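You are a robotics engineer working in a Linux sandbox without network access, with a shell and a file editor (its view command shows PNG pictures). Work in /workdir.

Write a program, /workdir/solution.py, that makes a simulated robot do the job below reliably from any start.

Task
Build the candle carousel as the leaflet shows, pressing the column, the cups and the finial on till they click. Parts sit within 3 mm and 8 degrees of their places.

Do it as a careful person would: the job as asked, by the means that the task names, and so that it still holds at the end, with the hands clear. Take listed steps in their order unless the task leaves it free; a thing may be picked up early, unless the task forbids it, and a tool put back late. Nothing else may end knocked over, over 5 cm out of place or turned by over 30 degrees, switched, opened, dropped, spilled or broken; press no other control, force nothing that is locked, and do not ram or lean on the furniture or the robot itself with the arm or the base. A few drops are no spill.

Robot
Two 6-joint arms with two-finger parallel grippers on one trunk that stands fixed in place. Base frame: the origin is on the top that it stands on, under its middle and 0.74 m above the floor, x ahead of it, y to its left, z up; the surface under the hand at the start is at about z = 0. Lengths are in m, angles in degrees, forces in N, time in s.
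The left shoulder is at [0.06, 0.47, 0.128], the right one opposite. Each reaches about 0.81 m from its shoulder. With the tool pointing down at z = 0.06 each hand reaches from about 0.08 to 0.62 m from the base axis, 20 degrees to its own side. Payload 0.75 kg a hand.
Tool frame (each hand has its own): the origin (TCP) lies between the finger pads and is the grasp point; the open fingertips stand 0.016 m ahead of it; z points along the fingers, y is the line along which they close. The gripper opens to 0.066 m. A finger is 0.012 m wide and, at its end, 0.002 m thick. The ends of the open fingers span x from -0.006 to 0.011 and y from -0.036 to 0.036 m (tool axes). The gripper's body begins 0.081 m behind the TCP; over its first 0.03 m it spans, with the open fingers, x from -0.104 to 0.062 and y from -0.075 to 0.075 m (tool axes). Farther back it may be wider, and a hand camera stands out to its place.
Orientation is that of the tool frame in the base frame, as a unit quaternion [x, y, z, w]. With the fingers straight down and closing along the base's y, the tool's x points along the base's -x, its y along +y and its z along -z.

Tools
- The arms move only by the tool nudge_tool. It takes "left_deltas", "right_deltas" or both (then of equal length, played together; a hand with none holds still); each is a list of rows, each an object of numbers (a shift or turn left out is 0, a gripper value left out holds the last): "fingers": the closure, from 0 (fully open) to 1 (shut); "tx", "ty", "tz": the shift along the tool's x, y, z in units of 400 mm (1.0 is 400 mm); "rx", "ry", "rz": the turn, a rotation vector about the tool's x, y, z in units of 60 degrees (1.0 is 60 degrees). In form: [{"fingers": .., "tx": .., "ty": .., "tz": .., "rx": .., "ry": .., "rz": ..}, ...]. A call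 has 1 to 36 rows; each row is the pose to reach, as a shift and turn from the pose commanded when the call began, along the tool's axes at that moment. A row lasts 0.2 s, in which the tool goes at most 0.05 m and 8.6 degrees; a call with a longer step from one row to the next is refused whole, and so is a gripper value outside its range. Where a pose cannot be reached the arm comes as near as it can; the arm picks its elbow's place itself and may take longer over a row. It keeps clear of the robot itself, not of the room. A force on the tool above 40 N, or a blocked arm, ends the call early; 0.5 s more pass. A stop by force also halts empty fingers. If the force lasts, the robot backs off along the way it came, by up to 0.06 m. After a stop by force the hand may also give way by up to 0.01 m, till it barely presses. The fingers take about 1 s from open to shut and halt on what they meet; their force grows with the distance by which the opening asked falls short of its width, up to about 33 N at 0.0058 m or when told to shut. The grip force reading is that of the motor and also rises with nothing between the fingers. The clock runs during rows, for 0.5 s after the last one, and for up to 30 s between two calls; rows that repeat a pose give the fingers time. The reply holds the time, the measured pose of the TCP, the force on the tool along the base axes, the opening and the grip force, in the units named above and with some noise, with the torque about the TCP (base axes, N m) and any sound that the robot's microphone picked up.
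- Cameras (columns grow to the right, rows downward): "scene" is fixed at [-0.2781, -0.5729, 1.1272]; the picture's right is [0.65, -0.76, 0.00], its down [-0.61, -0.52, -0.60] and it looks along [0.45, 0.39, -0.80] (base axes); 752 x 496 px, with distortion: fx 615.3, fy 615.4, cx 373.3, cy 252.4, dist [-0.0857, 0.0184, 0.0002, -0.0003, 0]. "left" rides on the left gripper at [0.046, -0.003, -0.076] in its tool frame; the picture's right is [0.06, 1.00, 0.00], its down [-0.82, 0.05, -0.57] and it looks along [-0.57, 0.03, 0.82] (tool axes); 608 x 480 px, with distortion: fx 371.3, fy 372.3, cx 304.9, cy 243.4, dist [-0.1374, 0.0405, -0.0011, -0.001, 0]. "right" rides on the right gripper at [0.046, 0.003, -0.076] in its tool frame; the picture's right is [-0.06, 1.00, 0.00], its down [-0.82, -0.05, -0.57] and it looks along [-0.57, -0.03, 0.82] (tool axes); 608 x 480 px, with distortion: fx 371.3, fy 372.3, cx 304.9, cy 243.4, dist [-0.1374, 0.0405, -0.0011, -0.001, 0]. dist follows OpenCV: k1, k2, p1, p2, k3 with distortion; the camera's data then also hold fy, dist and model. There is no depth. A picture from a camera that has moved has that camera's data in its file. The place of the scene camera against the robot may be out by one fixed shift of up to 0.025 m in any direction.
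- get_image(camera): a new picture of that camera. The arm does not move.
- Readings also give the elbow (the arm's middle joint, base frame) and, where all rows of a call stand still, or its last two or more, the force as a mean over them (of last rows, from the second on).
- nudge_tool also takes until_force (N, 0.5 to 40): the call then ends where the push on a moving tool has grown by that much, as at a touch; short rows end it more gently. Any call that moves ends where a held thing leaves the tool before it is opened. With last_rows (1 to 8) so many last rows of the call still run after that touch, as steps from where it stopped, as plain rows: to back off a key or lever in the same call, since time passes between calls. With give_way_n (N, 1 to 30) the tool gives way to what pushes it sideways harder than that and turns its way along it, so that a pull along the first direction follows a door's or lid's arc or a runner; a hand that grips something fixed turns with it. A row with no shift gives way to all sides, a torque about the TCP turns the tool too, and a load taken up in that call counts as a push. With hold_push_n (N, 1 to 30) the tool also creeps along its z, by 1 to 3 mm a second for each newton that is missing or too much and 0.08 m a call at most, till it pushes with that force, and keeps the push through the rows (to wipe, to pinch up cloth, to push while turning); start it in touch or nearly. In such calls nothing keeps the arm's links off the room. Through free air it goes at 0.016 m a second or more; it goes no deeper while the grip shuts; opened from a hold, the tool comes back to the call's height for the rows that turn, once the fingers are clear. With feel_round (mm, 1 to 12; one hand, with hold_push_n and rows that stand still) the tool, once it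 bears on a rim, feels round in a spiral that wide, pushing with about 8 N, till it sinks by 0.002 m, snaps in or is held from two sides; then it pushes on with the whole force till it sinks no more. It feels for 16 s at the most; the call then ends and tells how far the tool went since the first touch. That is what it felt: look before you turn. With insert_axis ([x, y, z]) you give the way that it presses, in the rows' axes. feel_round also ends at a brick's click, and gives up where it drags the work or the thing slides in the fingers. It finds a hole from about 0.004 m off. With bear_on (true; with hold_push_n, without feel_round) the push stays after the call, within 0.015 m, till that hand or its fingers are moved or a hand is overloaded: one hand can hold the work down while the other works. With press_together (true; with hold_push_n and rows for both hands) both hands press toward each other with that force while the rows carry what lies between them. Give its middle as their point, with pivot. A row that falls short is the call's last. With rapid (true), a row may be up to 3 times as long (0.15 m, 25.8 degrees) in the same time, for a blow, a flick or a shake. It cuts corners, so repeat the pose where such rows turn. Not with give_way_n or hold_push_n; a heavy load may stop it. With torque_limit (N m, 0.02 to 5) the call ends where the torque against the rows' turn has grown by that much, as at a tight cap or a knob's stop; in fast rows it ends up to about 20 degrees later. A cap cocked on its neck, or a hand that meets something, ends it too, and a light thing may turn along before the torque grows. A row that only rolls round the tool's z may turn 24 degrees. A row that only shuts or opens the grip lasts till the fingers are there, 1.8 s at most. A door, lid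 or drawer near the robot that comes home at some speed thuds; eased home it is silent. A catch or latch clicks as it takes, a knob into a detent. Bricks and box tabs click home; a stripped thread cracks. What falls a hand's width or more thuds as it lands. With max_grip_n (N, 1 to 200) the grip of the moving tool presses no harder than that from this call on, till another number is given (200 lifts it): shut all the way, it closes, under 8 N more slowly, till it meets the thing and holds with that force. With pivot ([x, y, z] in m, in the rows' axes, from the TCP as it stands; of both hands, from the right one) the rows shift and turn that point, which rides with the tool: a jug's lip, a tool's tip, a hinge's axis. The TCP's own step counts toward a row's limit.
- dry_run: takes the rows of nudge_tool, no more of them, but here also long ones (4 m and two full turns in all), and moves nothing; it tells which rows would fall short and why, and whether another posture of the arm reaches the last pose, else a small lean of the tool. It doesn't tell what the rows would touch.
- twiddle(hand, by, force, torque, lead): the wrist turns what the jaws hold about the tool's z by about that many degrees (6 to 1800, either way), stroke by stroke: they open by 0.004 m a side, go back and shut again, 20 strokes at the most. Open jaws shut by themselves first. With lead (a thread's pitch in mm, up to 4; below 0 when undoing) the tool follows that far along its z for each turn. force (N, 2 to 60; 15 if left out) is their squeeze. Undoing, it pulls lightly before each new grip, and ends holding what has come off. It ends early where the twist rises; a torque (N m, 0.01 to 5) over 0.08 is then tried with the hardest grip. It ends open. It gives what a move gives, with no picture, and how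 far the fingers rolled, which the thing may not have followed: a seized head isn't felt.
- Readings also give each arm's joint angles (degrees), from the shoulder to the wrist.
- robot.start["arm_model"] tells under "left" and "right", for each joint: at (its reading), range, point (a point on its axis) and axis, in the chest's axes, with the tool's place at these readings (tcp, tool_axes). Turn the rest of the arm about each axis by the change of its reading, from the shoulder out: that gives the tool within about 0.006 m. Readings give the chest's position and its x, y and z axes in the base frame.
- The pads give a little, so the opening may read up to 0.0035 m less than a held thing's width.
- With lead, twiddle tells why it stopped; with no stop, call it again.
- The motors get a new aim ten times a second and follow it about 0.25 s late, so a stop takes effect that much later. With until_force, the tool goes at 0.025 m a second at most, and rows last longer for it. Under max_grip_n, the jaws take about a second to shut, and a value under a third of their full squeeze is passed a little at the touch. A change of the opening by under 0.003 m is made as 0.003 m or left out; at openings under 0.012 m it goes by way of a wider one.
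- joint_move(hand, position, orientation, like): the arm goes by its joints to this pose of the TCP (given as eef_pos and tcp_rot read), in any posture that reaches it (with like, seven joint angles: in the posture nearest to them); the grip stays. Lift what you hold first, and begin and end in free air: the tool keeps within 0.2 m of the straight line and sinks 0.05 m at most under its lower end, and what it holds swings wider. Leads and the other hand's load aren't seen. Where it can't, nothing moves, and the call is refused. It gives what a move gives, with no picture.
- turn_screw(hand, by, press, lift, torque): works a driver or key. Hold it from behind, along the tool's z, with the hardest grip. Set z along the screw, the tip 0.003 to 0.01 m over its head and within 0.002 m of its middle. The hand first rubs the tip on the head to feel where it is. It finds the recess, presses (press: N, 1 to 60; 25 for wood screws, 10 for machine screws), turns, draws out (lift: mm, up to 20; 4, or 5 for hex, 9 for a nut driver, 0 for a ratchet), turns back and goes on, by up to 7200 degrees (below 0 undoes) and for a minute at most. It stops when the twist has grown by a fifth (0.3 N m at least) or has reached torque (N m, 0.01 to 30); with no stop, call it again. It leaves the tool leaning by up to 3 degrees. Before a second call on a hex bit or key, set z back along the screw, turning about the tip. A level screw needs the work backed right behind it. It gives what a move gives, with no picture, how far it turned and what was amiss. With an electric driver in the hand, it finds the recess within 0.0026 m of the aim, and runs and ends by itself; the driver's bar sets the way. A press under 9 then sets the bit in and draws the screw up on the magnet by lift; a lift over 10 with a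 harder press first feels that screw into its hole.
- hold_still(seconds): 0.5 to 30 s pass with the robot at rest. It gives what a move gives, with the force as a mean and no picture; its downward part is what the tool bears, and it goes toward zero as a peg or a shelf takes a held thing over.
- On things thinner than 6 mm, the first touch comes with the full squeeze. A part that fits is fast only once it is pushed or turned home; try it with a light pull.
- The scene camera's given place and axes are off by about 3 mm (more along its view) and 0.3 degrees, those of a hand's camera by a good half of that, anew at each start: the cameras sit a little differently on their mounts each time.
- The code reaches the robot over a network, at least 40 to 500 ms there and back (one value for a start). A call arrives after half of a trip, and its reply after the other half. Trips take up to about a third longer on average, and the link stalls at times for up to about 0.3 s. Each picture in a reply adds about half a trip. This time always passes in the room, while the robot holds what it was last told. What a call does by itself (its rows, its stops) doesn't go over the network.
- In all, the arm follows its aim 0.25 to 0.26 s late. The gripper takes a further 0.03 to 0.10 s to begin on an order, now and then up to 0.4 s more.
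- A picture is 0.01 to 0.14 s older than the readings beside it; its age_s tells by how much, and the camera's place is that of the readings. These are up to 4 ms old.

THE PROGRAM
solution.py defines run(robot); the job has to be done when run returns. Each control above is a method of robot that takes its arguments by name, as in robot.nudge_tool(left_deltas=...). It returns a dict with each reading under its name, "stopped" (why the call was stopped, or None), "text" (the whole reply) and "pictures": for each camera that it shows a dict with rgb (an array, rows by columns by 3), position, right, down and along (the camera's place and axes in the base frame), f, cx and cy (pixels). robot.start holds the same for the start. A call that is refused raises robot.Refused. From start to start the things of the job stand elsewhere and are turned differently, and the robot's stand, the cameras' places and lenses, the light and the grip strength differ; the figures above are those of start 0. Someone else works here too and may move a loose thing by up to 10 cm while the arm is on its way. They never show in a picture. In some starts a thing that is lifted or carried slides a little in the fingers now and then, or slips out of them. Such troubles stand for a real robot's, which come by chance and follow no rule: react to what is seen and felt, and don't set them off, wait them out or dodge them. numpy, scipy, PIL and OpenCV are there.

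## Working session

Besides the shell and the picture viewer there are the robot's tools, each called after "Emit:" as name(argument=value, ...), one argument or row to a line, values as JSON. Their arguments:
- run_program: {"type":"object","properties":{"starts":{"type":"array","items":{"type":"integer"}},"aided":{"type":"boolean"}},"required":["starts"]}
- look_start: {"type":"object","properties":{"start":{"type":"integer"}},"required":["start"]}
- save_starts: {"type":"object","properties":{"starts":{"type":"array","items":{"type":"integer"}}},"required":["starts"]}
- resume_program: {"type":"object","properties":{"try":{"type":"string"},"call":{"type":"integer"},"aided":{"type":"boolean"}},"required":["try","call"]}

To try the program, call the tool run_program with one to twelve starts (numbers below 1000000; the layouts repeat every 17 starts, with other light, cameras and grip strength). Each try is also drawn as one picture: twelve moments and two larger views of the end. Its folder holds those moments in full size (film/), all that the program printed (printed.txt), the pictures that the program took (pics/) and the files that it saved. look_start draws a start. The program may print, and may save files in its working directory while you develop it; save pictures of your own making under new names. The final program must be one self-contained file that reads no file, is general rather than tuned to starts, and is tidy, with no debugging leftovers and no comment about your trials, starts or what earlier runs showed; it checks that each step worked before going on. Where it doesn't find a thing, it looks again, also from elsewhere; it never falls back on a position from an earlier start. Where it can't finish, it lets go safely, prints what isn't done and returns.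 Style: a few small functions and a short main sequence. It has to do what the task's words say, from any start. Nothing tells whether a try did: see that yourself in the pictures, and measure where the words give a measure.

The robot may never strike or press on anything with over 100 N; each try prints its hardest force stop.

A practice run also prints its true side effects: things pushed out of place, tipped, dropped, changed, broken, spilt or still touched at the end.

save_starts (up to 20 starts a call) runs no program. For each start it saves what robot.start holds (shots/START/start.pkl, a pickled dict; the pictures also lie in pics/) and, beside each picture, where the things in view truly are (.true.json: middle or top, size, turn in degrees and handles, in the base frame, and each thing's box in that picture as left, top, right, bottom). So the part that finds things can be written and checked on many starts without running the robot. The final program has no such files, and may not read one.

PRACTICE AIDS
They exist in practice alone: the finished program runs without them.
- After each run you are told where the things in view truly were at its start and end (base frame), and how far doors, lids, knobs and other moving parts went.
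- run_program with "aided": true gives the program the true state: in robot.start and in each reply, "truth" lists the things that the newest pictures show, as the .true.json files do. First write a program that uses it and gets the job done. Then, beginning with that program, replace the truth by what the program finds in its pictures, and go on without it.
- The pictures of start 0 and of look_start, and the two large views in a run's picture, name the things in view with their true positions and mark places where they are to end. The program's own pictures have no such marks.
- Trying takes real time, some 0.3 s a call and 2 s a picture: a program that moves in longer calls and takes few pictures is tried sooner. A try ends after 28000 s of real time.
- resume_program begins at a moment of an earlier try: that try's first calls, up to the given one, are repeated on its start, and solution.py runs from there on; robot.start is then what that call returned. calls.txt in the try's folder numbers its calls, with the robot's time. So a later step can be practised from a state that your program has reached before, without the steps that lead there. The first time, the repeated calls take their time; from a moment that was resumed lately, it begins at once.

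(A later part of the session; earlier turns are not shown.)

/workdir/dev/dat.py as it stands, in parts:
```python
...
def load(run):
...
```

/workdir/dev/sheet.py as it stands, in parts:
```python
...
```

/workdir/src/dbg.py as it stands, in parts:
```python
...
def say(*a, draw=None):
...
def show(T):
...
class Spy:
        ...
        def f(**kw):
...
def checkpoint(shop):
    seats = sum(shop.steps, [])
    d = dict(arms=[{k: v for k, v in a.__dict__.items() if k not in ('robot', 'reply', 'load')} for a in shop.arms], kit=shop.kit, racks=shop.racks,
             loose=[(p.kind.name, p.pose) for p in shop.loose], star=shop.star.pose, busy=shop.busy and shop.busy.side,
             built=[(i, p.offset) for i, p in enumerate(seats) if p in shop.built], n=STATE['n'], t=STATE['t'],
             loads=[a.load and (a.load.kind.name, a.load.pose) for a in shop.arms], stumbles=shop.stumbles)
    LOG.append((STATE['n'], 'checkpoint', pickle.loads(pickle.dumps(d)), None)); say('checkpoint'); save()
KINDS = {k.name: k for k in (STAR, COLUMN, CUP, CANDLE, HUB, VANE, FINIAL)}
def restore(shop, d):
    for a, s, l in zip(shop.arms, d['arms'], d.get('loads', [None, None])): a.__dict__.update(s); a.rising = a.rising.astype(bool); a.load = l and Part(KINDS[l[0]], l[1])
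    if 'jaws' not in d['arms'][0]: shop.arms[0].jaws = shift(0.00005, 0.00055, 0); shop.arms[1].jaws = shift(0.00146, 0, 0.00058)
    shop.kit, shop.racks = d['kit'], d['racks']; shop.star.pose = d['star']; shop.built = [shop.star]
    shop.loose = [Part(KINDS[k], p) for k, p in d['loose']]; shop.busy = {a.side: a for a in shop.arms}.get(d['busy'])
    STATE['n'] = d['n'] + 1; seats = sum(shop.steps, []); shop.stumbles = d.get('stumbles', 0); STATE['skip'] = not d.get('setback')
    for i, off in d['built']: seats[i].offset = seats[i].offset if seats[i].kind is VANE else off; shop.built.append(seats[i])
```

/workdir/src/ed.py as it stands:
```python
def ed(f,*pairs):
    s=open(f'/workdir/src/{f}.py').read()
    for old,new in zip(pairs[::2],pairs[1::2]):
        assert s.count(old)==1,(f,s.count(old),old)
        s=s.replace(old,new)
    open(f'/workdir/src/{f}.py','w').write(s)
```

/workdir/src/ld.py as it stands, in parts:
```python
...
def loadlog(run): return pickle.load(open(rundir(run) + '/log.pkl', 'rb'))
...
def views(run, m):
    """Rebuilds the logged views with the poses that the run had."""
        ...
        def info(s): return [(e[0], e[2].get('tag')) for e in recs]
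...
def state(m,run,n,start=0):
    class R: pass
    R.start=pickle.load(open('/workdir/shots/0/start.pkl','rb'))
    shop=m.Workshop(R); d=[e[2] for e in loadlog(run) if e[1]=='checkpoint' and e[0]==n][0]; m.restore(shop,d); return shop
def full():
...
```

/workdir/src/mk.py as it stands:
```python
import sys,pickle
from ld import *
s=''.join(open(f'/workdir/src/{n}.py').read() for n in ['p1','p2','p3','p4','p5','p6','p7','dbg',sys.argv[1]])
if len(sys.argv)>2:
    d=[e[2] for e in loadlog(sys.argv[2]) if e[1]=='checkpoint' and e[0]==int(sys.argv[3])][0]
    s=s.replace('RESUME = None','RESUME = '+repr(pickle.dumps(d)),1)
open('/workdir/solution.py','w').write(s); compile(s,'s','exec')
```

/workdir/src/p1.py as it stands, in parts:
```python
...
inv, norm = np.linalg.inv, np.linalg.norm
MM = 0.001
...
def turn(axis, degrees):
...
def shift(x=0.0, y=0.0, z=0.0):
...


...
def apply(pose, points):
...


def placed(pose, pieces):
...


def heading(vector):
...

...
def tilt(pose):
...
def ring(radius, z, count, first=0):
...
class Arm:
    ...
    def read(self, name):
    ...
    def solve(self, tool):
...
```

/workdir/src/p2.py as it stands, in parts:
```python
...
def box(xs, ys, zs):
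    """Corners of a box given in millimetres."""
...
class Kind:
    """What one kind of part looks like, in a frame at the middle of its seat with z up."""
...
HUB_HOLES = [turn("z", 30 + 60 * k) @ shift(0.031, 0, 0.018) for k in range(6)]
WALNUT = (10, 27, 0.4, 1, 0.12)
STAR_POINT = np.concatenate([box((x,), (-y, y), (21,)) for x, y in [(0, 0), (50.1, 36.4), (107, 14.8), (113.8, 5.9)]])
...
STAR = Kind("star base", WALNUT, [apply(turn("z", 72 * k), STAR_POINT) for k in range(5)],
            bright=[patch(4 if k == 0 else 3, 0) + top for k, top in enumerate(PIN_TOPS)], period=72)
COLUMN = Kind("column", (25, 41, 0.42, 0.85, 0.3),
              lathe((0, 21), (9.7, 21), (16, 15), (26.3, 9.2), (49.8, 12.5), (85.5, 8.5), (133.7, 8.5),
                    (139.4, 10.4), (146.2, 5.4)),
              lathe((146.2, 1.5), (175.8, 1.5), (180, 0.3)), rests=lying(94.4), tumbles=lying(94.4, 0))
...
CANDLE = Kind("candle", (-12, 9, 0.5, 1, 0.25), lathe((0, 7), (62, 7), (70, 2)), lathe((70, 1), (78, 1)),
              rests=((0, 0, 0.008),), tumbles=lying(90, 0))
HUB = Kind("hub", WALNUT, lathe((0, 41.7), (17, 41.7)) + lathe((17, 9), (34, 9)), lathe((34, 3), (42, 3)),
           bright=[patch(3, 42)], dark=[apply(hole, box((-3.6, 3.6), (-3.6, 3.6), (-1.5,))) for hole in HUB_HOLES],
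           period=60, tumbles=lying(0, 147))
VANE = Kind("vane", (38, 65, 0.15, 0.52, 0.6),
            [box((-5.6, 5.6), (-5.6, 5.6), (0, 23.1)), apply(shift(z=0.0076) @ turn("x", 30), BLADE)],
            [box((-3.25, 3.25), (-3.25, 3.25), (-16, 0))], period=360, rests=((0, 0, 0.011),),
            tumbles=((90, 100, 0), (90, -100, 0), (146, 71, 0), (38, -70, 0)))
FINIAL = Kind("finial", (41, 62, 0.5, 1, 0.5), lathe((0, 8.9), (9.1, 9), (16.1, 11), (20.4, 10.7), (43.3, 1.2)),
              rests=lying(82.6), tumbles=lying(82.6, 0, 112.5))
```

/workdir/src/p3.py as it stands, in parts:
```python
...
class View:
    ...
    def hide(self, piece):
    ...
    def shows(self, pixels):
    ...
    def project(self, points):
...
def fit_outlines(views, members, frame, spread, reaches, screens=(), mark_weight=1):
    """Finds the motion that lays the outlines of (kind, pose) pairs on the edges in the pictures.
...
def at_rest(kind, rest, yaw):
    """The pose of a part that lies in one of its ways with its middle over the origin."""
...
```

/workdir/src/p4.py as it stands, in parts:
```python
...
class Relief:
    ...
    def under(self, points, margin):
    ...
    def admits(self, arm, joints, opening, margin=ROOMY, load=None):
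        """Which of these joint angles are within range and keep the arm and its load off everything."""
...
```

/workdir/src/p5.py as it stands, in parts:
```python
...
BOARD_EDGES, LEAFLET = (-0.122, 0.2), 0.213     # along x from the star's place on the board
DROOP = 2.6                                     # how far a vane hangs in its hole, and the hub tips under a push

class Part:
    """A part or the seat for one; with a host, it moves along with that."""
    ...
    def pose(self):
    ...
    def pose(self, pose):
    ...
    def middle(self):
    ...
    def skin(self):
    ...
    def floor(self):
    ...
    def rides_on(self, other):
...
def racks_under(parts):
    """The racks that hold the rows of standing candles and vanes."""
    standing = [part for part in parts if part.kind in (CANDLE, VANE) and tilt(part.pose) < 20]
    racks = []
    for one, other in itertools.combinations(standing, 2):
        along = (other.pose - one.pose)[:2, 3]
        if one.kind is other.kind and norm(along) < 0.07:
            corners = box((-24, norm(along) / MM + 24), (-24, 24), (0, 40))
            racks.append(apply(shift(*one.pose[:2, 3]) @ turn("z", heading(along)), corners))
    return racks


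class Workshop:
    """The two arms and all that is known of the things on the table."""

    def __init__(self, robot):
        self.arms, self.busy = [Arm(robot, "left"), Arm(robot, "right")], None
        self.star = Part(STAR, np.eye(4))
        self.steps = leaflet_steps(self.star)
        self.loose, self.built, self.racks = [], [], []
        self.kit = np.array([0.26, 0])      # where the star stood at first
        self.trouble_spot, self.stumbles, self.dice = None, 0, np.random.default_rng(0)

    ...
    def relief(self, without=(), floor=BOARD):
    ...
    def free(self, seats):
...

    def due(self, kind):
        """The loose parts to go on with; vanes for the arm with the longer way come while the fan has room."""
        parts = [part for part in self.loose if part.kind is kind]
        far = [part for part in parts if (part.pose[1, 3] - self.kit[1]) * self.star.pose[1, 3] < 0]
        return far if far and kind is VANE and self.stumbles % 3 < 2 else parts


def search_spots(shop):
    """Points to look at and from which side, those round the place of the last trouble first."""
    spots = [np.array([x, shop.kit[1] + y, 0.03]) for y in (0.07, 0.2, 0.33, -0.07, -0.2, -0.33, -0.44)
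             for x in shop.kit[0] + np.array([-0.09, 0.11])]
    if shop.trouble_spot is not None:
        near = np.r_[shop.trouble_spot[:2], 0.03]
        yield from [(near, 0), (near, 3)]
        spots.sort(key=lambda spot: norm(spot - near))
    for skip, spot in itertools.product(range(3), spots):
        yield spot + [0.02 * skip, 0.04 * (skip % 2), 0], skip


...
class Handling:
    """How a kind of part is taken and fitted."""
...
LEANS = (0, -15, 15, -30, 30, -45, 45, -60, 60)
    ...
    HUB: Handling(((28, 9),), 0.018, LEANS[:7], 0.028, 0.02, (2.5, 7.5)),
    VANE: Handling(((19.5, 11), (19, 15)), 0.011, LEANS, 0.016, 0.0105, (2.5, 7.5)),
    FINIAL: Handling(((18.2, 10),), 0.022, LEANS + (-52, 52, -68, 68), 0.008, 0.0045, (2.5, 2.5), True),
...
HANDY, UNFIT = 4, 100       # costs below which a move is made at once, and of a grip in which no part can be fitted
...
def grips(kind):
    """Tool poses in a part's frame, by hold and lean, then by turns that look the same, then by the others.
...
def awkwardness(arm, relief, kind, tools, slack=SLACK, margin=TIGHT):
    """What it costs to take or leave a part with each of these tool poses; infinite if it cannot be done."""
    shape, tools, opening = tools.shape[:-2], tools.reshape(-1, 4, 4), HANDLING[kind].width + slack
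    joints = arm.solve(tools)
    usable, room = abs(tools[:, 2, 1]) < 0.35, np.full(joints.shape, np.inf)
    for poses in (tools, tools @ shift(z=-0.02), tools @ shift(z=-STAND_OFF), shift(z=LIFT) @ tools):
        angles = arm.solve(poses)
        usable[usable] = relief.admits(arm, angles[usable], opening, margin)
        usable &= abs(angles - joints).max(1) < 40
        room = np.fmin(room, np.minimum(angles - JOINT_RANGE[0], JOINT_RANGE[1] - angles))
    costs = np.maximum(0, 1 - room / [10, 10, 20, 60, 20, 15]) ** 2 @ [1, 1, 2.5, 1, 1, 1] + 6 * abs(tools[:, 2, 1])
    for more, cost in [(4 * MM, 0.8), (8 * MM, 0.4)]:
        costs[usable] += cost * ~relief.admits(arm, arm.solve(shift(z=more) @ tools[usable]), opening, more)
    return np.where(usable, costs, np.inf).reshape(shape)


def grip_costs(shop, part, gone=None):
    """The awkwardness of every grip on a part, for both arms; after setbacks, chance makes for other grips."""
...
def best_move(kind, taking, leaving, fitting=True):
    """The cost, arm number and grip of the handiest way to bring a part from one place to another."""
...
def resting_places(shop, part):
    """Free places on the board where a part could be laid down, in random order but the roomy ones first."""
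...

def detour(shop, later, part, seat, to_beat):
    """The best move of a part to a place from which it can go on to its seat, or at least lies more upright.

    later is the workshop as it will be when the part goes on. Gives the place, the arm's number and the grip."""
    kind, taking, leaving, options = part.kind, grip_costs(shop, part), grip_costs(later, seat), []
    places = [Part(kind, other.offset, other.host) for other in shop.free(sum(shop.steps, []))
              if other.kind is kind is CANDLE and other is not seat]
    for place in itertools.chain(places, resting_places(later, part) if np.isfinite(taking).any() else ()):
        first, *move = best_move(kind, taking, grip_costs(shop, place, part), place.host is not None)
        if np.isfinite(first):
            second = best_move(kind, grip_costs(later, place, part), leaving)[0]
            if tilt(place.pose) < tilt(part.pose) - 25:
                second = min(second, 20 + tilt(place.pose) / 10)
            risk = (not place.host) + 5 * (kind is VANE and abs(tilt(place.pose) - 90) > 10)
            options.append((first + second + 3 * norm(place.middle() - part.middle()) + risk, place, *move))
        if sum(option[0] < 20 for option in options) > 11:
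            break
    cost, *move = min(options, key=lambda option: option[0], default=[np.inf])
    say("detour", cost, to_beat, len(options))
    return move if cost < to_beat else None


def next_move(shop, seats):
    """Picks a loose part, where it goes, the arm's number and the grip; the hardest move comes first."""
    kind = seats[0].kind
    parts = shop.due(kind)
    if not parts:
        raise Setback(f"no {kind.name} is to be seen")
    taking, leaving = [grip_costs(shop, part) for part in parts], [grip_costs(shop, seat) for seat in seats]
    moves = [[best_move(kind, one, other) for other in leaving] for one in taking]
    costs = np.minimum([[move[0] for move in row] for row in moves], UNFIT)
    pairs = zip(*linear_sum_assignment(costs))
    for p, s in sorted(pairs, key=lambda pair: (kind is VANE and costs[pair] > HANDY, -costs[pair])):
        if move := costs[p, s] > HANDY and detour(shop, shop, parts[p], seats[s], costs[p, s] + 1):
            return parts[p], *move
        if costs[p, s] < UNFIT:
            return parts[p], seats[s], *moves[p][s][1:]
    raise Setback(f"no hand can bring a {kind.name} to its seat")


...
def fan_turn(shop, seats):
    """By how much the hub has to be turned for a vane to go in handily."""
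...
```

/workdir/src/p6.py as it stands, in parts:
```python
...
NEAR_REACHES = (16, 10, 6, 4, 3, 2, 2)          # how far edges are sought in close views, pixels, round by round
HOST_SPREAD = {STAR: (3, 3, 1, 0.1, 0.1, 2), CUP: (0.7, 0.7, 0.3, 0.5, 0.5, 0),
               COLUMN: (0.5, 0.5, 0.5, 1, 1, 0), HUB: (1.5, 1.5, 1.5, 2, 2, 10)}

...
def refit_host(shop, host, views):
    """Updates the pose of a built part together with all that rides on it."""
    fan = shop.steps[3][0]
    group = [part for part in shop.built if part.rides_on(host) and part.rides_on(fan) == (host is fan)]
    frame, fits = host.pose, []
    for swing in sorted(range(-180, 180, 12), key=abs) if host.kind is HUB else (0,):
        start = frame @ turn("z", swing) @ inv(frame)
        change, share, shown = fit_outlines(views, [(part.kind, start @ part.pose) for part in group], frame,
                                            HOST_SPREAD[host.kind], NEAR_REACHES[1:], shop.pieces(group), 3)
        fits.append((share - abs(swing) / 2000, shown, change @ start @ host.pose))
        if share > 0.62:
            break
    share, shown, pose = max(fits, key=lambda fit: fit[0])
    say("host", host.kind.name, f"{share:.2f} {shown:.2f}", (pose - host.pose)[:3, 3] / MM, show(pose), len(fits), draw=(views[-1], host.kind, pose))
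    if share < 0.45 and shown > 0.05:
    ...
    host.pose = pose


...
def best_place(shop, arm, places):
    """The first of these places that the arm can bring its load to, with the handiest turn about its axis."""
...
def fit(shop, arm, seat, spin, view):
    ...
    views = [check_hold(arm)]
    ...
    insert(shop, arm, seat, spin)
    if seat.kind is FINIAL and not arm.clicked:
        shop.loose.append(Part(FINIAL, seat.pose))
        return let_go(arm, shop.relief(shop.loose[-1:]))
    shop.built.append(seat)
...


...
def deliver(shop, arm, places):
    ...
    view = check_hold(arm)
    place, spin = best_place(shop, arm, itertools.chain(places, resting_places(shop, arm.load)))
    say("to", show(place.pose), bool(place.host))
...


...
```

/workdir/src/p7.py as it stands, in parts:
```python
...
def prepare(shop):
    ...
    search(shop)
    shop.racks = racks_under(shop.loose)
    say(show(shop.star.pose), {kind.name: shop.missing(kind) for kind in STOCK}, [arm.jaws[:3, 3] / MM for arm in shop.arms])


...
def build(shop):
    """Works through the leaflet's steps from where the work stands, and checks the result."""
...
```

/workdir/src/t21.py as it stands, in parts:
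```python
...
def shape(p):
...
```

View /tmp/a.png

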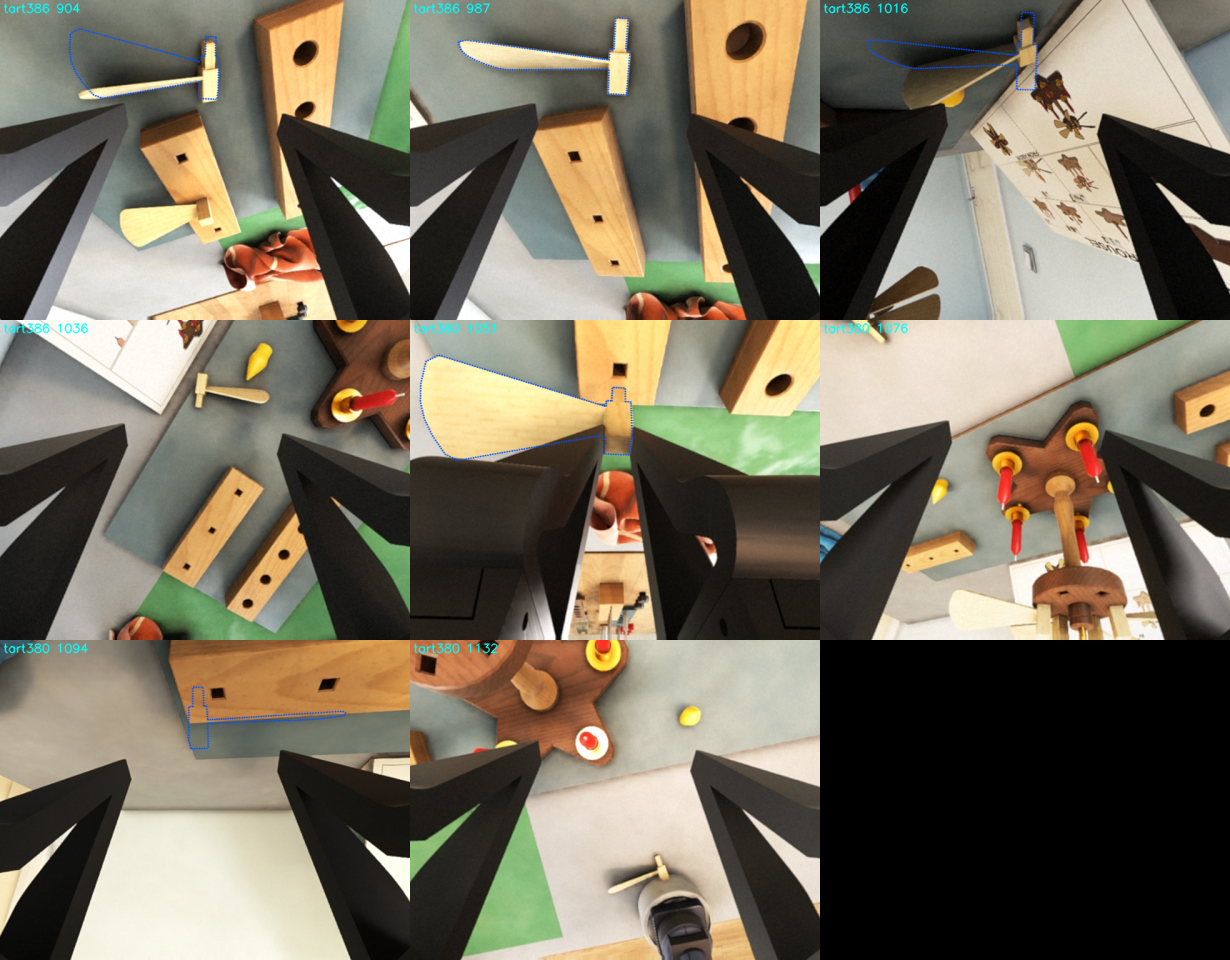

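```bash
cd /workdir/src; grep -h -A1 "detour" ../runs/02[57]*/say.txt | grep "MOVE candle" | cut -c1-140; cat > t38.py <<'E'
from ld import *
m=full(); r='027_start386'; L=loadlog(r); shop=state(m,r,871); arm=shop.arms[0]
print('fan_turn',m.fan_turn(shop,shop.free(shop.steps[4])))
part,seat,a,g=m.next_move(shop,shop.free(shop.steps[4])); print(m.show(part.pose),m.show(seat.pose),m.best_move(m.VANE,m.grip_costs(shop,part),m.grip_costs(shop,seat))[0])
d=[e[2] for e in L if e[1]=='draw' and e[0]==886][0]; v=[e[2] for e in L if e[1]=='view' and e[0]==886][0]
held=m.inv(v['tool'])@d['pose']
for tool in (seat.pose@g, seat.pose@m.inv(held)):
    print(tool[2,1])
    for p in (tool,tool@m.shift(z=-.02),tool@m.shift(z=-m.STAND_OFF),m.shift(z=m.LIFT)@tool): print(arm.solve(p),shop.relief().admits(arm,arm.solve(p),.025,.002))
E
OMP_NUM_THREADS=1 python t38.py; python - <<'E'
import cv2,numpy as np
a=cv2.imread('/workdir/runs/027_start380/pics/'+sorted(f for f in __import__('os').listdir('/workdir/runs/027_start380/pics') if f.startswith('1132') and f.endswith('png'))[0])
import glob
b=cv2.imread(sorted(glob.glob('/workdir/runs/027_start380/film/*'))[-1]); print(a.shape,b.shape,sorted(glob.glob('/workdir/runs/027_start380/film/*'))[-3:])
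b=cv2.resize(b,(int(b.shape[1]*480/b.shape[0]),480)); cv2.imwrite('/tmp/a.png',np.hstack([a,b]))
E
```

```text
fan_turn 0
[409.  374.2  40.7] t3.2@1 y0.0 [338.3 -19.7 204.7] t2.6@-16 y-85.3 3.7708688354064623
0.015490933648402906
[ 74.9  36.8  42.6 -42.8  90.9  75. ] [ True]
[ 76.4  37.2  39.2 -43.2  94.2  74. ] [ True]
[ 79.1  39.3  30.2 -44.3 100.8  71.1] [ True]
[ 75.   42.3  24.6 -43.7 100.1  66.5] [ True]
0.013630926177532412
[ 74.5  37.1  41.7 -41.7  91.2  74.2] [ True]
[ 76.   37.4  38.2 -42.   94.5  73.2] [ True]
[ 78.6  39.9  28.6 -43.3 101.5  70.1] [ True]
[ 74.6  43.3  22.2 -42.6 101.1  65.3] [False]Traceback (most recent call last):
  File "<stdin>", line 2, in <module>
IndexError: list index out of range
```

View /tmp/a.png

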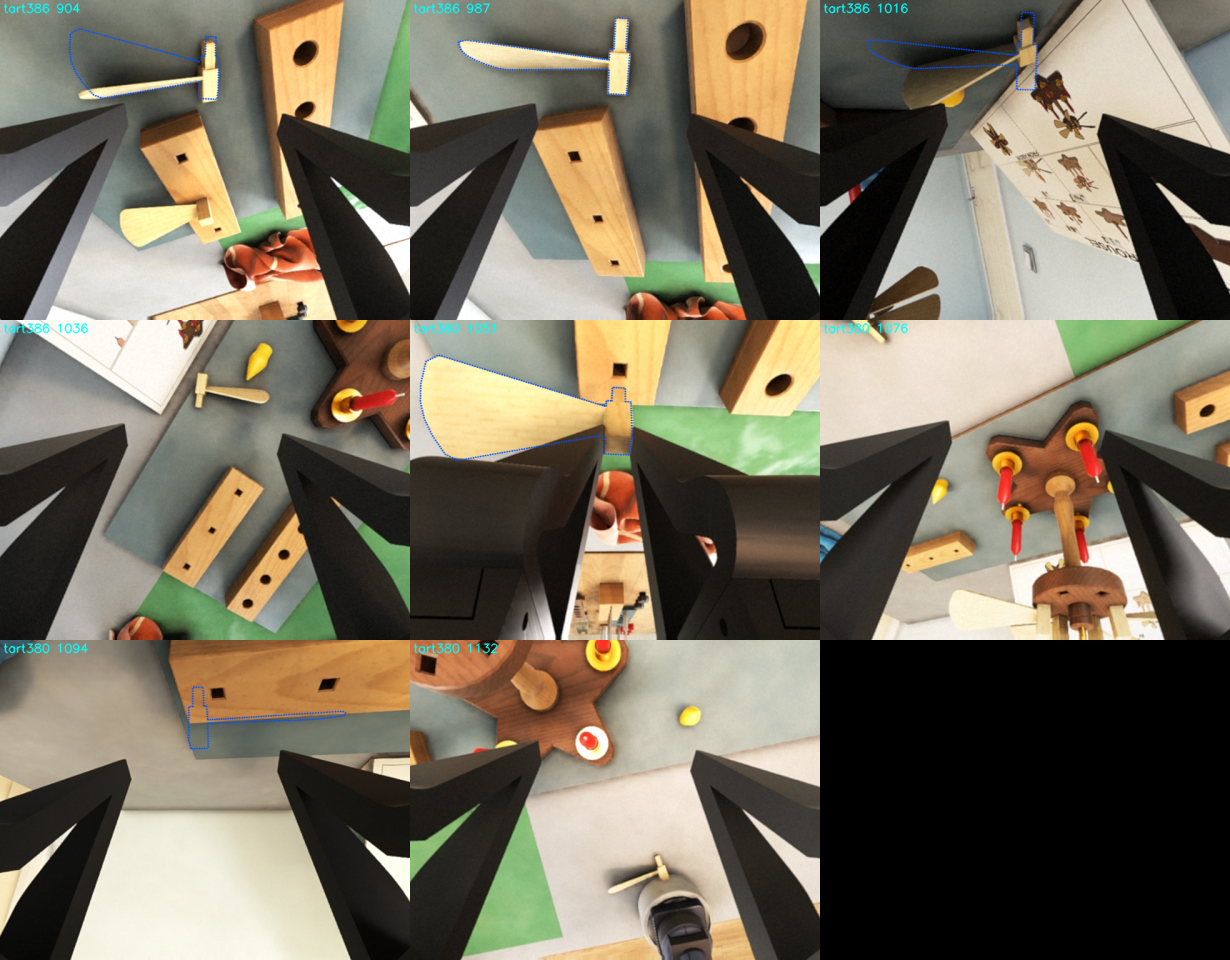

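```bash
cd /workdir/src; cat > t39.py <<'E'
from ld import *
m=full(); r='027_start380'; V=views(r,m); ims=[]
for n in [k for k,_ in V.info() if 1107<=k<=1260]:
    v=V.n(n); p=v.project(np.array([[.02,0,.02]]))[0]
    if 60<p[0]<600 and 40<p[1]<470 and (m.inv(v.pose)@[.02,0,.02,1])[2]>.05:
        im=v.rgb.copy()
        for rad,z,c in [(.06,0,(255,0,0)),(.04,0,(0,255,0)),(.04,.03,(0,255,255)),(.025,.1,(0,0,255)),(.025,.2,(0,0,255))]:
            for u in v.project(m.ring(rad,z,40)+[.02,0,0]): cv2.circle(im,tuple(u.astype(int)),1,c,-1)
        cv2.putText(im,str(n),(3,14),0,.5,(0,255,255)); ims.append(im)
print(len(ims)); import glob
b=cv2.imread('/workdir/start0/pics/000_scene.png')[...,::-1]; b=cv2.resize(b,(656,512)); ims=(ims[:3]+[b]+[b*0]*3)[:4]
cv2.imwrite('/tmp/a.png',np.vstack([np.hstack(ims[:2]),np.hstack(ims[2:])])[...,::-1])
E
OMP_NUM_THREADS=1 python t39.py
```

```text
3
```

View /tmp/a.png

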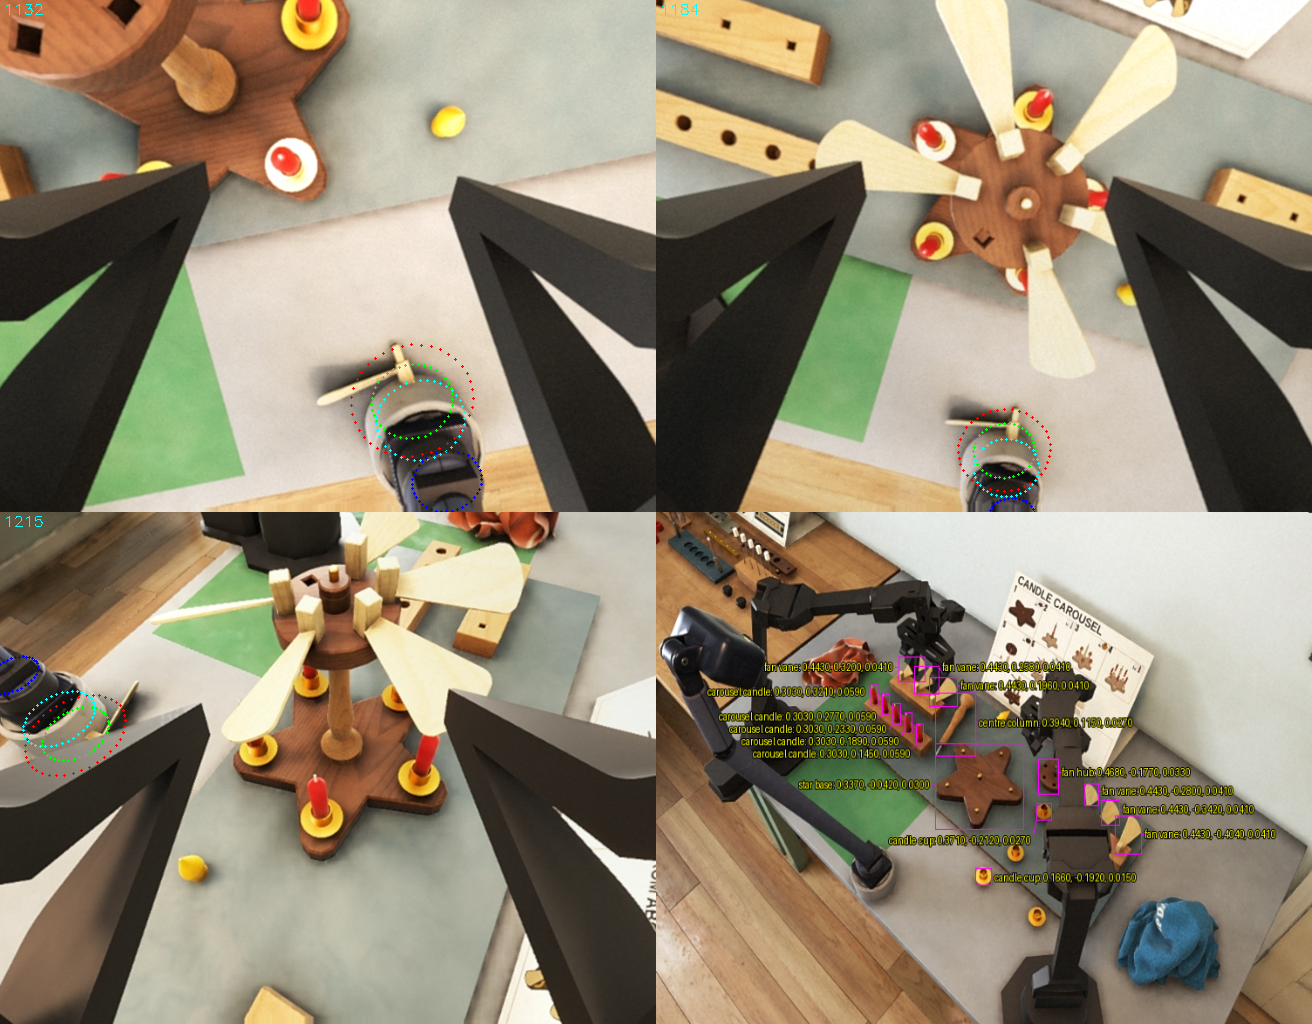

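```bash
cd /workdir/src; python - <<'E'
from ed import ed
ed('p2','''period=360, rests=((0, 0, 0.011),),
            tumbles=((90, 100, 0), (90, -100, 0), (146, 71, 0), (38, -70, 0)))
''','''period=360, rests=((0, 0, 0.011),),
            tumbles=((90, 100, 0), (90, -100, 0)))
SLOT = Kind("rack slot", VANE.colour, [PEG_HOLE], dark=[PEG_HOLE], period=90)
''','''dark=[apply(hole, box((-3.6, 3.6), (-3.6, 3.6), (-1.5,))) for hole in HUB_HOLES],
           period=60,''','''dark=[apply(hole, PEG_HOLE) for hole in HUB_HOLES], period=60,''',
'''WALNUT = (''','''PEG_HOLE = box((-3.6, 3.6), (-3.6, 3.6), (-1.5, -1.6))
WALNUT = (''')
ed('p5','''        self.loose, self.built, self.racks = [], [], []''','''        self.loose, self.built, self.racks, self.slots = [], [], [], []''',
'''    def due(self, kind):''','''    def stands(self, kind):
        """Where a part can stand upright to be gripped anew: a candle in a free cup, a vane in its rack."""
        places = [Part(CANDLE, seat.offset, seat.host) for seat in self.free(self.steps[2])]
        places += [Part(VANE, turn("z", yaw) @ turn("y", DROOP), slot) for slot in self.slots for yaw in (0, 180)]
        return [place for place in places if place.kind is kind
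                and all(norm((place.pose - part.pose)[:3, 3]) > 0.015 for part in self.loose)]

    def due(self, kind):''',
'''    VANE: Handling(((19.5, 11), (19, 15)), 0.011, LEANS, 0.016''','''    VANE: Handling(((19.5, 11), (19, 15)), 0.011, LEANS + (-68, 68, -75, 75), 0.016''',
''' @ [1, 1, 2.5, 1, 1, 1] + 6 * abs(tools[:, 2, 1])
''',''' @ [1, 1, 2.5, 1, 1, 1] + 6 * abs(tools[:, 2, 1])
    costs += 2 * (room.min(1) < 4)
''')
s=open('p5.py').read(); a=s.index('def detour('); b=s.index('def next_move(')
s=s[:a]+'''def detour(shop, later, part, seat, to_beat):
    """The best move of a part to a place from which it can go on to its seat, or at least gets more upright.

    later is the workshop as it will be when the part goes on. Gives the place, the arm's number and the grip."""
    kind, taking, leaving, options = part.kind, grip_costs(shop, part), grip_costs(later, seat), []
    stands = [place for place in shop.stands(kind) if norm(place.middle() - seat.middle()) > 0.01]
    if tilt(part.pose) > 25:
        leaving = np.min([leaving] + [grip_costs(later, place, part) + 25 for place in stands], axis=0)
    for place in itertools.chain(stands, resting_places(later, part) if np.isfinite(taking).any() else ()):
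        first, *move = best_move(kind, taking, grip_costs(shop, place, part), place.host is not None)
        if np.isfinite(first):
            second = best_move(kind, grip_costs(later, place, part), leaving)[0]
            if tilt(place.pose) < tilt(part.pose) - 25:
                second = min(second, 20 + tilt(place.pose) / 10)
            way = norm(place.middle() - part.middle())
            options.append((first + second + 3 * way + (place.host is None), place, *move))
        if sum(min(1, 10 / option[0]) ** 0.5 for option in options) > 12:
            break
    cost, *move = min(options, key=lambda option: option[0], default=[np.inf])
    say("detour", cost, to_beat, len(options))
    return move if cost < to_beat else None


'''+s[b:]
open('p5.py','w').write(s)
ed('p5','sum(min(1, 10 / option[0]) ** 0.5 for option in options) > 12','sum(option[0] < 20 for option in options) > 11 or sum(option[0] < UNFIT for option in options) > 30')
ed('p6','''    group = [part for part in shop.built if part.rides_on(host) and part.rides_on(fan) == (host is fan)]''',
'''    group = [part for part in shop.built + shop.slots if part.rides_on(host) and part.rides_on(fan) == (host is fan)]''',
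'''HUB: (1.5, 1.5, 1.5, 2, 2, 10)}''','''HUB: (1.5, 1.5, 1.5, 2, 2, 10), SLOT: (3, 3, 0.5, 0, 0, 1)}''',
'''    if seat.kind is FINIAL and not arm.clicked:
        shop.loose.append(Part(FINIAL, seat.pose))
''','''    if seat not in sum(shop.steps, []) or (seat.kind is FINIAL and not arm.clicked):
        shop.loose.append(Part(seat.kind, seat.pose))
''')
ed('p7','''    shop.racks = racks_under(shop.loose)
''','''    shop.racks = racks_under(shop.loose)
    shop.slots = slots_under(shop.loose)
''')
ed('p5','''class Workshop:''','''def slots_under(parts):
    """The rack slots that hold the standing vanes."""
    return [Part(SLOT, shift(*part.pose[:2, 3], RACK_TOP) @ turn("z", heading(part.pose[:, 0])))
            for part in parts if part.kind is VANE and tilt(part.pose) < 20]


class Workshop:''','''DROOP = 2.6 ''','''RACK_TOP = 0.0395
DROOP = 2.6 ''','(-24, 24), (0, 40))','(-24, 24), (0, 38))')
ed('dbg','kit=shop.kit, racks=shop.racks,','kit=shop.kit, racks=shop.racks, slots=[p.pose for p in shop.slots],',
"    shop.kit, shop.racks = d['kit'], d['racks'];","    shop.slots = [Part(SLOT, p) for p in d.get('slots', [])]\n    shop.kit, shop.racks = d['kit'], d['racks'];","(STAR, COLUMN,","(STAR, SLOT, COLUMN,")
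s=open('ld.py').read()
s=s.replace("if e[1]=='checkpoint' and e[0]==n][0]; m.restore(shop,d); return shop","if e[1]=='checkpoint' and e[0]==n][0]; m.restore(shop,with_slots(m,run,d)); return shop")
s+='''def with_slots(m,run,d):
    if 'slots' not in d:
        first=[e[2] for e in loadlog(run) if e[1]=='checkpoint'][0]
        d['slots']=[p.pose for p in m.slots_under([m.Part(m.KINDS[k],p) for k,p in first['loose']])]
        for r in d['racks']: r[:,2]=np.minimum(r[:,2],.038)
    return d
'''
open('ld.py','w').write(s)
s=open('mk.py').read().replace("    s=s.replace('RESUME","    d=with_slots(full(),sys.argv[2],d)\n    s=s.replace('RESUME"); open('mk.py','w').write(s)
E
cat > t40.py <<'E'
"""slot fits on the pictures taken just after lifting a vane"""
from ld import *
import re
m=full(); MM=.001
for run in ['027_start386','027_start380','027_start375']:
    L=loadlog(run); V=views(run,m); first=[e[0] for e in L if e[1]=='checkpoint'][0]; shop=state(m,run,first); seen={}
    for e in L:
        if e[1]=='draw' and e[2]['text'].startswith(('hold vane','refit vane')):
            v=V.n(e[0])
            for p in m.placed(e[2]['pose'],m.VANE.pieces): v.hide(p)
            for i,s in enumerate(shop.slots):
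                if m.norm(v.pose[:3,3]-s.pose[:3,3])<.2 and v.shows(v.project(s.skin())).all():
                    c,share,shown=m.fit_outlines([v],[(m.SLOT,s.pose)],s.pose,m.HOST_SPREAD[m.SLOT],m.NEAR_REACHES[1:],shop.racks,3)
                    if share>.6: seen.setdefault(i,[]).append((v,share,(c@s.pose-s.pose)[:3,3]/MM))
    for i,l in seen.items():
        s=shop.slots[i]; c,share,_=m.fit_outlines([x[0] for x in l],[(m.SLOT,s.pose)],s.pose,(3,3,3,0,0,1),m.NEAR_REACHES[1:],shop.racks,3)
        print(run[-3:],i,(c@s.pose-s.pose)[:3,3]/MM,round(share,2),'|',*[f"{x[0].n}:{x[1]:.2f}{x[2].round(1)}" for x in l][:6])
E
OMP_NUM_THREADS=1 python t40.py
```

```text
386 2 [0.6 1.4 0.9] 0.93 | 697:0.98[0.6 1.  0.2] 776:0.93[ 0.1  0.  -0. ]
386 5 [0.  1.7 3.7] 0.97 | 782:0.93[-0.2 -0.7  0.3]
386 4 [-0.7  0.4 -0. ] 0.78 | 825:0.98[-0.6  0.4 -0. ] 904:0.85[-0.7  0.5  0. ] 987:0.98[-1.6  0.4  0. ]
386 3 [-0.1  1.   0.5] 0.8 | 931:0.80[-0.1  1.7  0.1]
386 1 [-1.3  0.5  0.5] 0.95 | 938:0.93[-1.4  0.8  0.2] 987:1.00[-0.9  0.9 -0. ] 990:0.89[-0.9  1.6  0. ] 996:1.00[-1.2  0.7 -0. ]
380 2 [ 0.2 -0.8  1.2] 0.94 | 1007:0.96[ 0.1 -0.2  0.1]
380 5 [-0.8 -0.9  1.6] 0.84 | 1051:0.87[-0.8 -0.2  0.1] 1141:0.83[-1.   1.6  0.1]
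380 1 [1.2 0.4 1.3] 0.99 | 1094:1.00[2.1 0.9 0.2] 1097:0.99[2.5 1.  0.3]
380 4 [0.2 1.7 2. ] 0.99 | 1094:0.96[2.  1.6 0.1] 1097:1.00[2.3 1.5 0.3]
380 3 [-1.8 -0.2  1.6] 0.98 | 1153:0.95[-2.   0.8  0.1]
375 3 [-0.2 -1.   0.7] 0.91 | 668:1.00[-0.2 -1.3  0.1] 826:0.77[-0.2  0.2 -0. ]
375 5 [-0.9 -1.5  2.9] 0.93 | 759:1.00[ 1.  -1.7  0.2]
375 4 [-1.8 -2.3  2. ] 1.0 | 832:1.00[-1.9 -1.   0.1]
375 1 [-0.4  0.9  0.8] 1.0 | 874:1.00[-0.4  0.4  0.1]
375 0 [-0.7  0.   3.8] 0.96 | 912:0.96[-0.9  1.7  0.2]
375 2 [-0.6  0.9  3. ] 0.9 | 976:0.95[-0.6  2.8  0.3]
```

```bash
cd /workdir/src; python - <<'E'
from ed import ed
s=open('p5.py').read(); a=s.index('    def stands('); b=s.index('def search_spots(')
s=s[:a]+'''    def stands(self, kind):
        """The empty rack slots, in which a vane can stand upright to be gripped anew."""
        return [Part(VANE, turn("z", yaw) @ turn("y", DROOP), slot) for yaw in (0, 180) for slot in self.slots
                if kind is VANE and all(norm((slot.pose - part.pose)[:3, 3]) > 0.015 for part in self.loose)]

    def due(self, kind):
        """The loose parts to go on with: those that lie amiss on the star base come first, and so do the vanes
        for the arm with the longer way, which needs room in the fan."""
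        parts, (x, y) = [part for part in self.loose if part.kind is kind], self.star.pose[:2, 3]
        amiss = [part for part in parts if norm(part.pose[:2, 3] - [x, y]) < 0.1 and part.floor() > 0.02]
        far = [part for part in parts if kind is VANE and (part.pose[1, 3] - y) * y < 0 and tilt(part.pose) < 20]
        return (amiss or far or parts) if self.stumbles % 3 < 2 else parts


'''+s[b:]
open('p5.py','w').write(s)
ed('p5','RACK_TOP = 0.0395','RACK_TOP = 0.0407','part.floor() > 0.02]','part.pose[2, 3] > 0.028]',
'''    stands = [place for place in shop.stands(kind) if norm(place.middle() - seat.middle()) > 0.01]
''','''    stands = shop.stands(kind)
''')
ed('p6','''    place, spin = best_place(shop, arm, itertools.chain(places, resting_places(shop, arm.load)))''',
'''    place, spin = best_place(shop, arm, itertools.chain(places, shop.stands(arm.load.kind), resting_places(shop, arm.load)))''')
E
cat > t41.py <<'E'
"""can a flat-lying last vane be brought to its seat?"""
from ld import *
import time
m=full(); m.checkpoint=lambda s:None; m.inspect=lambda s:None
lean=lambda g:round(np.degrees(np.arctan2(-g[2,0],-g[2,2])))
class Done(Exception): pass
def move(shop,part,place,a,g):
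    global line
    if part.kind is m.FINIAL: raise Done
    c=m.best_move(part.kind,m.grip_costs(shop,part),m.grip_costs(shop,place,part),bool(place.host))[0]
    shop.loose.remove(part); line+=f" {'LR'[a]}{lean(g)}({c:.1f})"
    if place in sum(shop.steps,[]): shop.built.append(place)
    else: shop.loose.append(m.Part(part.kind,place.pose)); line+=f"{'S' if place.host else '*'}{(place.pose[:2,3]*1000).round()}y{m.heading(place.pose[:,0]):.0f}"
def turn_fan(shop,hub,angle):
    global line
    hub.offset=hub.offset@m.turn('z',np.clip(angle,-60,60)); line+=f' TURN{angle}'
m.move=move; m.turn_fan=turn_fan
run,n=sys.argv[1],int(sys.argv[2]); rng=np.random.default_rng(int(sys.argv[3]))
for k in range(int(sys.argv[4])):
    shop=state(m,run,n); shop.stumbles=0; shop.loose=[p for p in shop.loose if p.kind is not m.VANE]; rel=shop.relief(floor=0)
    while True:
        x,y,yaw=rng.uniform([-.2,-.35,0],[.19,.35,360]); z=m.BOARD if x>-.122 else 0
        p=m.Part(m.VANE,m.shift(*shop.kit+[x,y],z)@m.at_rest(m.VANE,m.VANE.tumbles[rng.integers(2)],yaw))
        if rel.under(p.skin(),.002).max()<.005: break
    shop.loose.append(p); line=m.show(p.pose); t=time.time()
    try: m.build(shop)
    except m.Setback as e: line+=' !'+str(e)
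    except Done: pass
    print(line,f'{time.time()-t:.0f}s',flush=True)
E
OMP_NUM_THREADS=1 timeout 570 python t41.py 027_start386 965 0 24
```

```text
[ 384.7 -190.5   18.5] t90.0@15 y104.8 !no hand can bring a vane to its seat 7s
[118.7 298.7   6.5] t90.0@12 y-77.9 !no hand can bring a vane to its seat 3s
[157.6 162.5   6.5] t90.0@-127 y-37.0 !no hand can bring a vane to its seat 12s
[191.  207.4   6.5] t90.0@-171 y-80.9 !no hand can bring a vane to its seat 10s
[120.3 -87.5   6.5] t90.0@54 y-35.9 !no hand can bring a vane to its seat 3s
[ 306.6 -238.1   18.5] t90.0@33 y122.7 !no hand can bring a vane to its seat 8s
[ 401.2 -139.7   18.5] t90.0@-118 y151.9 !no hand can bring a vane to its seat 10s
[ 519.7 -120.1   18.5] t90.0@38 y128.0 !no hand can bring a vane to its seat 2s
[522.6 284.9  18.5] t90.0@166 y75.6 !no hand can bring a vane to its seat 8s
[189.1 211.8   6.5] t90.0@-26 y-116.1 !no hand can bring a vane to its seat 7s
[ 476.4 -347.1   18.5] t90.0@-49 y40.9 !no hand can bring a vane to its seat 7s
[ 506.1 -193.4   18.5] t90.0@-10 y-99.9 !no hand can bring a vane to its seat 8s
[496.7 275.6  18.5] t90.0@173 y-97.2 !no hand can bring a vane to its seat 7s
[ 525.9 -262.6   18.5] t90.0@-57 y-147.1 !no hand can bring a vane to its seat 2s
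[ 153.  -137.5    6.5] t90.0@155 y64.9 !no hand can bring a vane to its seat 8s
[ 314.3 -164.6   18.5] t90.0@87 y-3.0 !no hand can bring a vane to its seat 8s
[ 446.8 -158.8   18.5] t90.0@45 y-45.2 !no hand can bring a vane to its seat 8s
[ 250.5 -252.8   18.5] t90.0@-125 y-35.1 !no hand can bring a vane to its seat 7s
[247.  194.1  18.5] t90.0@-20 y-110.2 !no hand can bring a vane to its seat 2s
[ 506.6 -274.1   18.5] t90.0@137 y-132.9 !no hand can bring a vane to its seat 7s
[ 279.7 -116.4   18.5] t90.0@-49 y-139.3 !no hand can bring a vane to its seat 2s
[ 278.8 -175.    18.5] t90.0@-43 y-133.2 !no hand can bring a vane to its seat 8s
[453.2 170.   18.5] t90.0@-15 y-105.0 !no hand can bring a vane to its seat 7s
[231.3 131.1   6.5] t90.0@-103 y167.3 !no hand can bring a vane to its seat 3s
```

```bash
cd /workdir/src; cat > t42.py <<'E'
from ld import *
m=full(); lean=lambda g:round(np.degrees(np.arctan2(-g[2,0],-g[2,2])))
shop=state(m,'027_start386',965); shop.stumbles=0; shop.loose=[p for p in shop.loose if p.kind is not m.VANE]; T,R=m.grips(m.VANE)
def table(c): return [(('LR'[a]),lean(T[i,0,j]),round(-(m.inv(T[i,0,j])@[0,0,.019,1])[2]*-1000),90*j,float(round(c[a,i,0,j],1))) for a in (0,1) for i in range(len(T)) for j in range(4) if np.isfinite(c[a,i,0,j]+R[i,j]) and 50<abs(lean(T[i,0,j]))<100]
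print('fit',sorted((lean(T[i,0,0]),np.isfinite(R[i]).astype(int).tolist()) for i in range(len(T)) if 40<abs(lean(T[i,0,0]))<125))
for x,y,yaw in [(.3,-.2,0),(.3,-.2,90),(.3,-.2,180),(.3,-.2,270)]:
    p=m.Part(m.VANE,m.shift(x,y,m.BOARD)@m.at_rest(m.VANE,m.VANE.tumbles[0],yaw)); print(m.show(p.pose),table(m.grip_costs(shop,p)))
for s in shop.stands(m.VANE): print(m.show(s.pose),table(m.grip_costs(shop,s)))
E
OMP_NUM_THREADS=1 python t42.py | tr -d "'," | cut -c1-600
```

```text
fit [(-120 [0 0 1 0]) (-120 [0 0 1 0]) (-105 [0 0 1 1]) (-105 [0 0 1 1]) (-90 [0 0 1 1]) (-90 [0 0 1 1]) (-75 [0 1 1 1]) (-75 [0 1 1 1]) (-68 [1 1 1 1]) (-68 [1 1 1 1]) (-60 [1 1 1 1]) (-60 [1 1 1 1]) (-45 [1 1 1 1]) (-45 [1 1 1 1]) (45 [1 1 1 1]) (45 [1 1 1 1]) (60 [1 1 1 1]) (60 [1 1 1 1]) (68 [1 1 0 1]) (68 [1 1 1 1]) (75 [1 1 0 1]) (75 [1 1 0 1]) (90 [1 1 0 0]) (90 [1 1 0 0]) (105 [1 1 0 0]) (105 [1 1 0 0]) (120 [1 0 0 0]) (120 [1 0 0 0])]
[ 290.5 -239.8   18.5] t90.0@0 y90.0 []
[ 339.8 -209.5   18.5] t90.0@90 y180.0 []
[ 309.5 -160.2   18.5] t90.0@180 y-90.0 []
[ 260.2 -190.5   18.5] t90.0@-90 y-0.0 []
[ 411.6 -227.    40.7] t2.6@0 y0.1 [(R 60 11 0 0.0) (R 60 11 90 0.3) (R -60 11 180 0.0) (R 68 11 0 0.1) (R 75 11 0 0.1) (R 60 15 0 0.0) (R 60 15 90 0.3) (R -60 15 180 0.0) (R 68 15 0 0.1) (R 75 15 0 0.1)]
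[409.2 312.2  40.7] t2.6@0 y0.1 [(L 60 11 0 0.2) (L 60 11 270 0.3) (L -60 11 90 0.3) (L -60 11 180 0.2) (L 68 11 270 0.3) (L 60 15 0 0.2) (L 60 15 270 0.3) (L -60 15 90 0.3) (L -60 15 180 0.2) (L 68 15 270 0.3) (L 75 15 270 1.5)]
[ 412.6 -351.5   40.7] t2.6@-0 y-0.2 [(R 60 11 0 0.8) (R 60 11 90 0.3) (R -60 11 180 0.9) (R -60 11 270 0.3) (R 68 11 0 1.7) (R 68 11 90 0.3) (R 75 11 90 0.3) (R 60 15 0 0.8) (R 60 15 90 0.3) (R -60 15 180 0.9) (R -60 15 270 0.3) (R 68 15 0 1.8) (R 68 15 90 0.3) (R 75 15 90 0.3)]
[409.  374.2  40.7] t2.6@0 y0.0 [(L 60 11 0 1.4) (L 60 11 90 0.4) (L 60 11 270 0.3) (L -60 11 90 0.3) (L -60 11 180 1.5) (L 68 11 270 0.3) (L 75 11 270 0.3) (L 60 15 0 1.4) (L 60 15 270 0.3) (L -60 15 90 0.3) (L -60 15 180 1.5) (L 68 15 270 0.3) (L 75 15 270 0.3)]
[409.2 250.4  40.7] t2.6@-0 y-0.0 [(L 60 11 0 0.0) (L 60 11 270 0.3) (L -60 11 180 0.0) (L 60 15 0 0.0) (L 60 15 270 0.3) (L -60 15 180 0.0)]
[ 412.3 -289.4   40.7] t2.6@-0 y-0.1 [(R 60 11 0 0.1) (R 60 11 90 0.3) (R -60 11 180 0.1) (R -60 11 270 0.3) (R 68 11 0 0.3) (R 68 11 90 0.3) (R 75 11 0 0.7) (R 60 15 0 0.1) (R 60 15 90 0.3) (R -60 15 180 0.1) (R -60 15 270 0.3) (R 68 15 0 0.3) (R 68 15 90 0.3) (R 75 15 0 0.7) (R 75 15 90 1.5)]
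[ 411.6 -227.    40.7] t2.6@-180 y-179.9 [(R 60 11 180 0.0) (R 60 11 270 0.3) (R 60 15 180 0.0) (R 60 15 270 0.3) (R 68 15 180 0.1)]
[409.2 312.2  40.7] t2.6@-180 y-179.9 [(L 60 11 90 0.3) (L 60 11 180 0.5) (L -60 11 270 0.3) (L 68 11 90 0.3) (L 60 15 90 0.3) (L 60 15 180 0.5) (L -60 15 270 0.3) (L 68 15 90 0.3) (L 75 15 90 1.5)]
[ 412.6 -351.5   40.7] t2.6@180 y179.8 [(R 60 11 180 1.4) (R 60 11 270 0.3) (R -60 11 90 0.3) (R 68 11 270 0.3) (R 75 11 270 0.3) (R 60 15 180 1.4) (R 60 15 270 0.3) (R -60 15 90 0.3) (R 68 15 270 0.3) (R 75 15 270 0.3)]
[409.  374.2  40.7] t2.6@-180 y-180.0 [(L 60 11 90 0.3) (L 60 11 270 0.3) (L -60 11 270 0.3) (L 68 11 90 0.3) (L 75 11 90 0.3) (L 60 15 90 0.3) (L -60 15 270 0.3) (L 68 15 90 0.3) (L 75 15 90 0.3)]
[409.2 250.4  40.7] t2.6@180 y180.0 [(L 60 11 90 0.3) (L 60 11 180 0.1) (L 60 15 90 0.3) (L 60 15 180 0.1)]
[ 412.3 -289.4   40.7] t2.6@180 y179.9 [(R 60 11 180 0.2) (R 60 11 270 0.3) (R -60 11 90 0.3) (R 68 11 270 0.3) (R 60 15 180 0.2) (R 60 15 270 0.3) (R -60 15 90 0.3) (R 68 15 180 0.5) (R 68 15 270 0.3) (R 75 15 270 1.5)]
```

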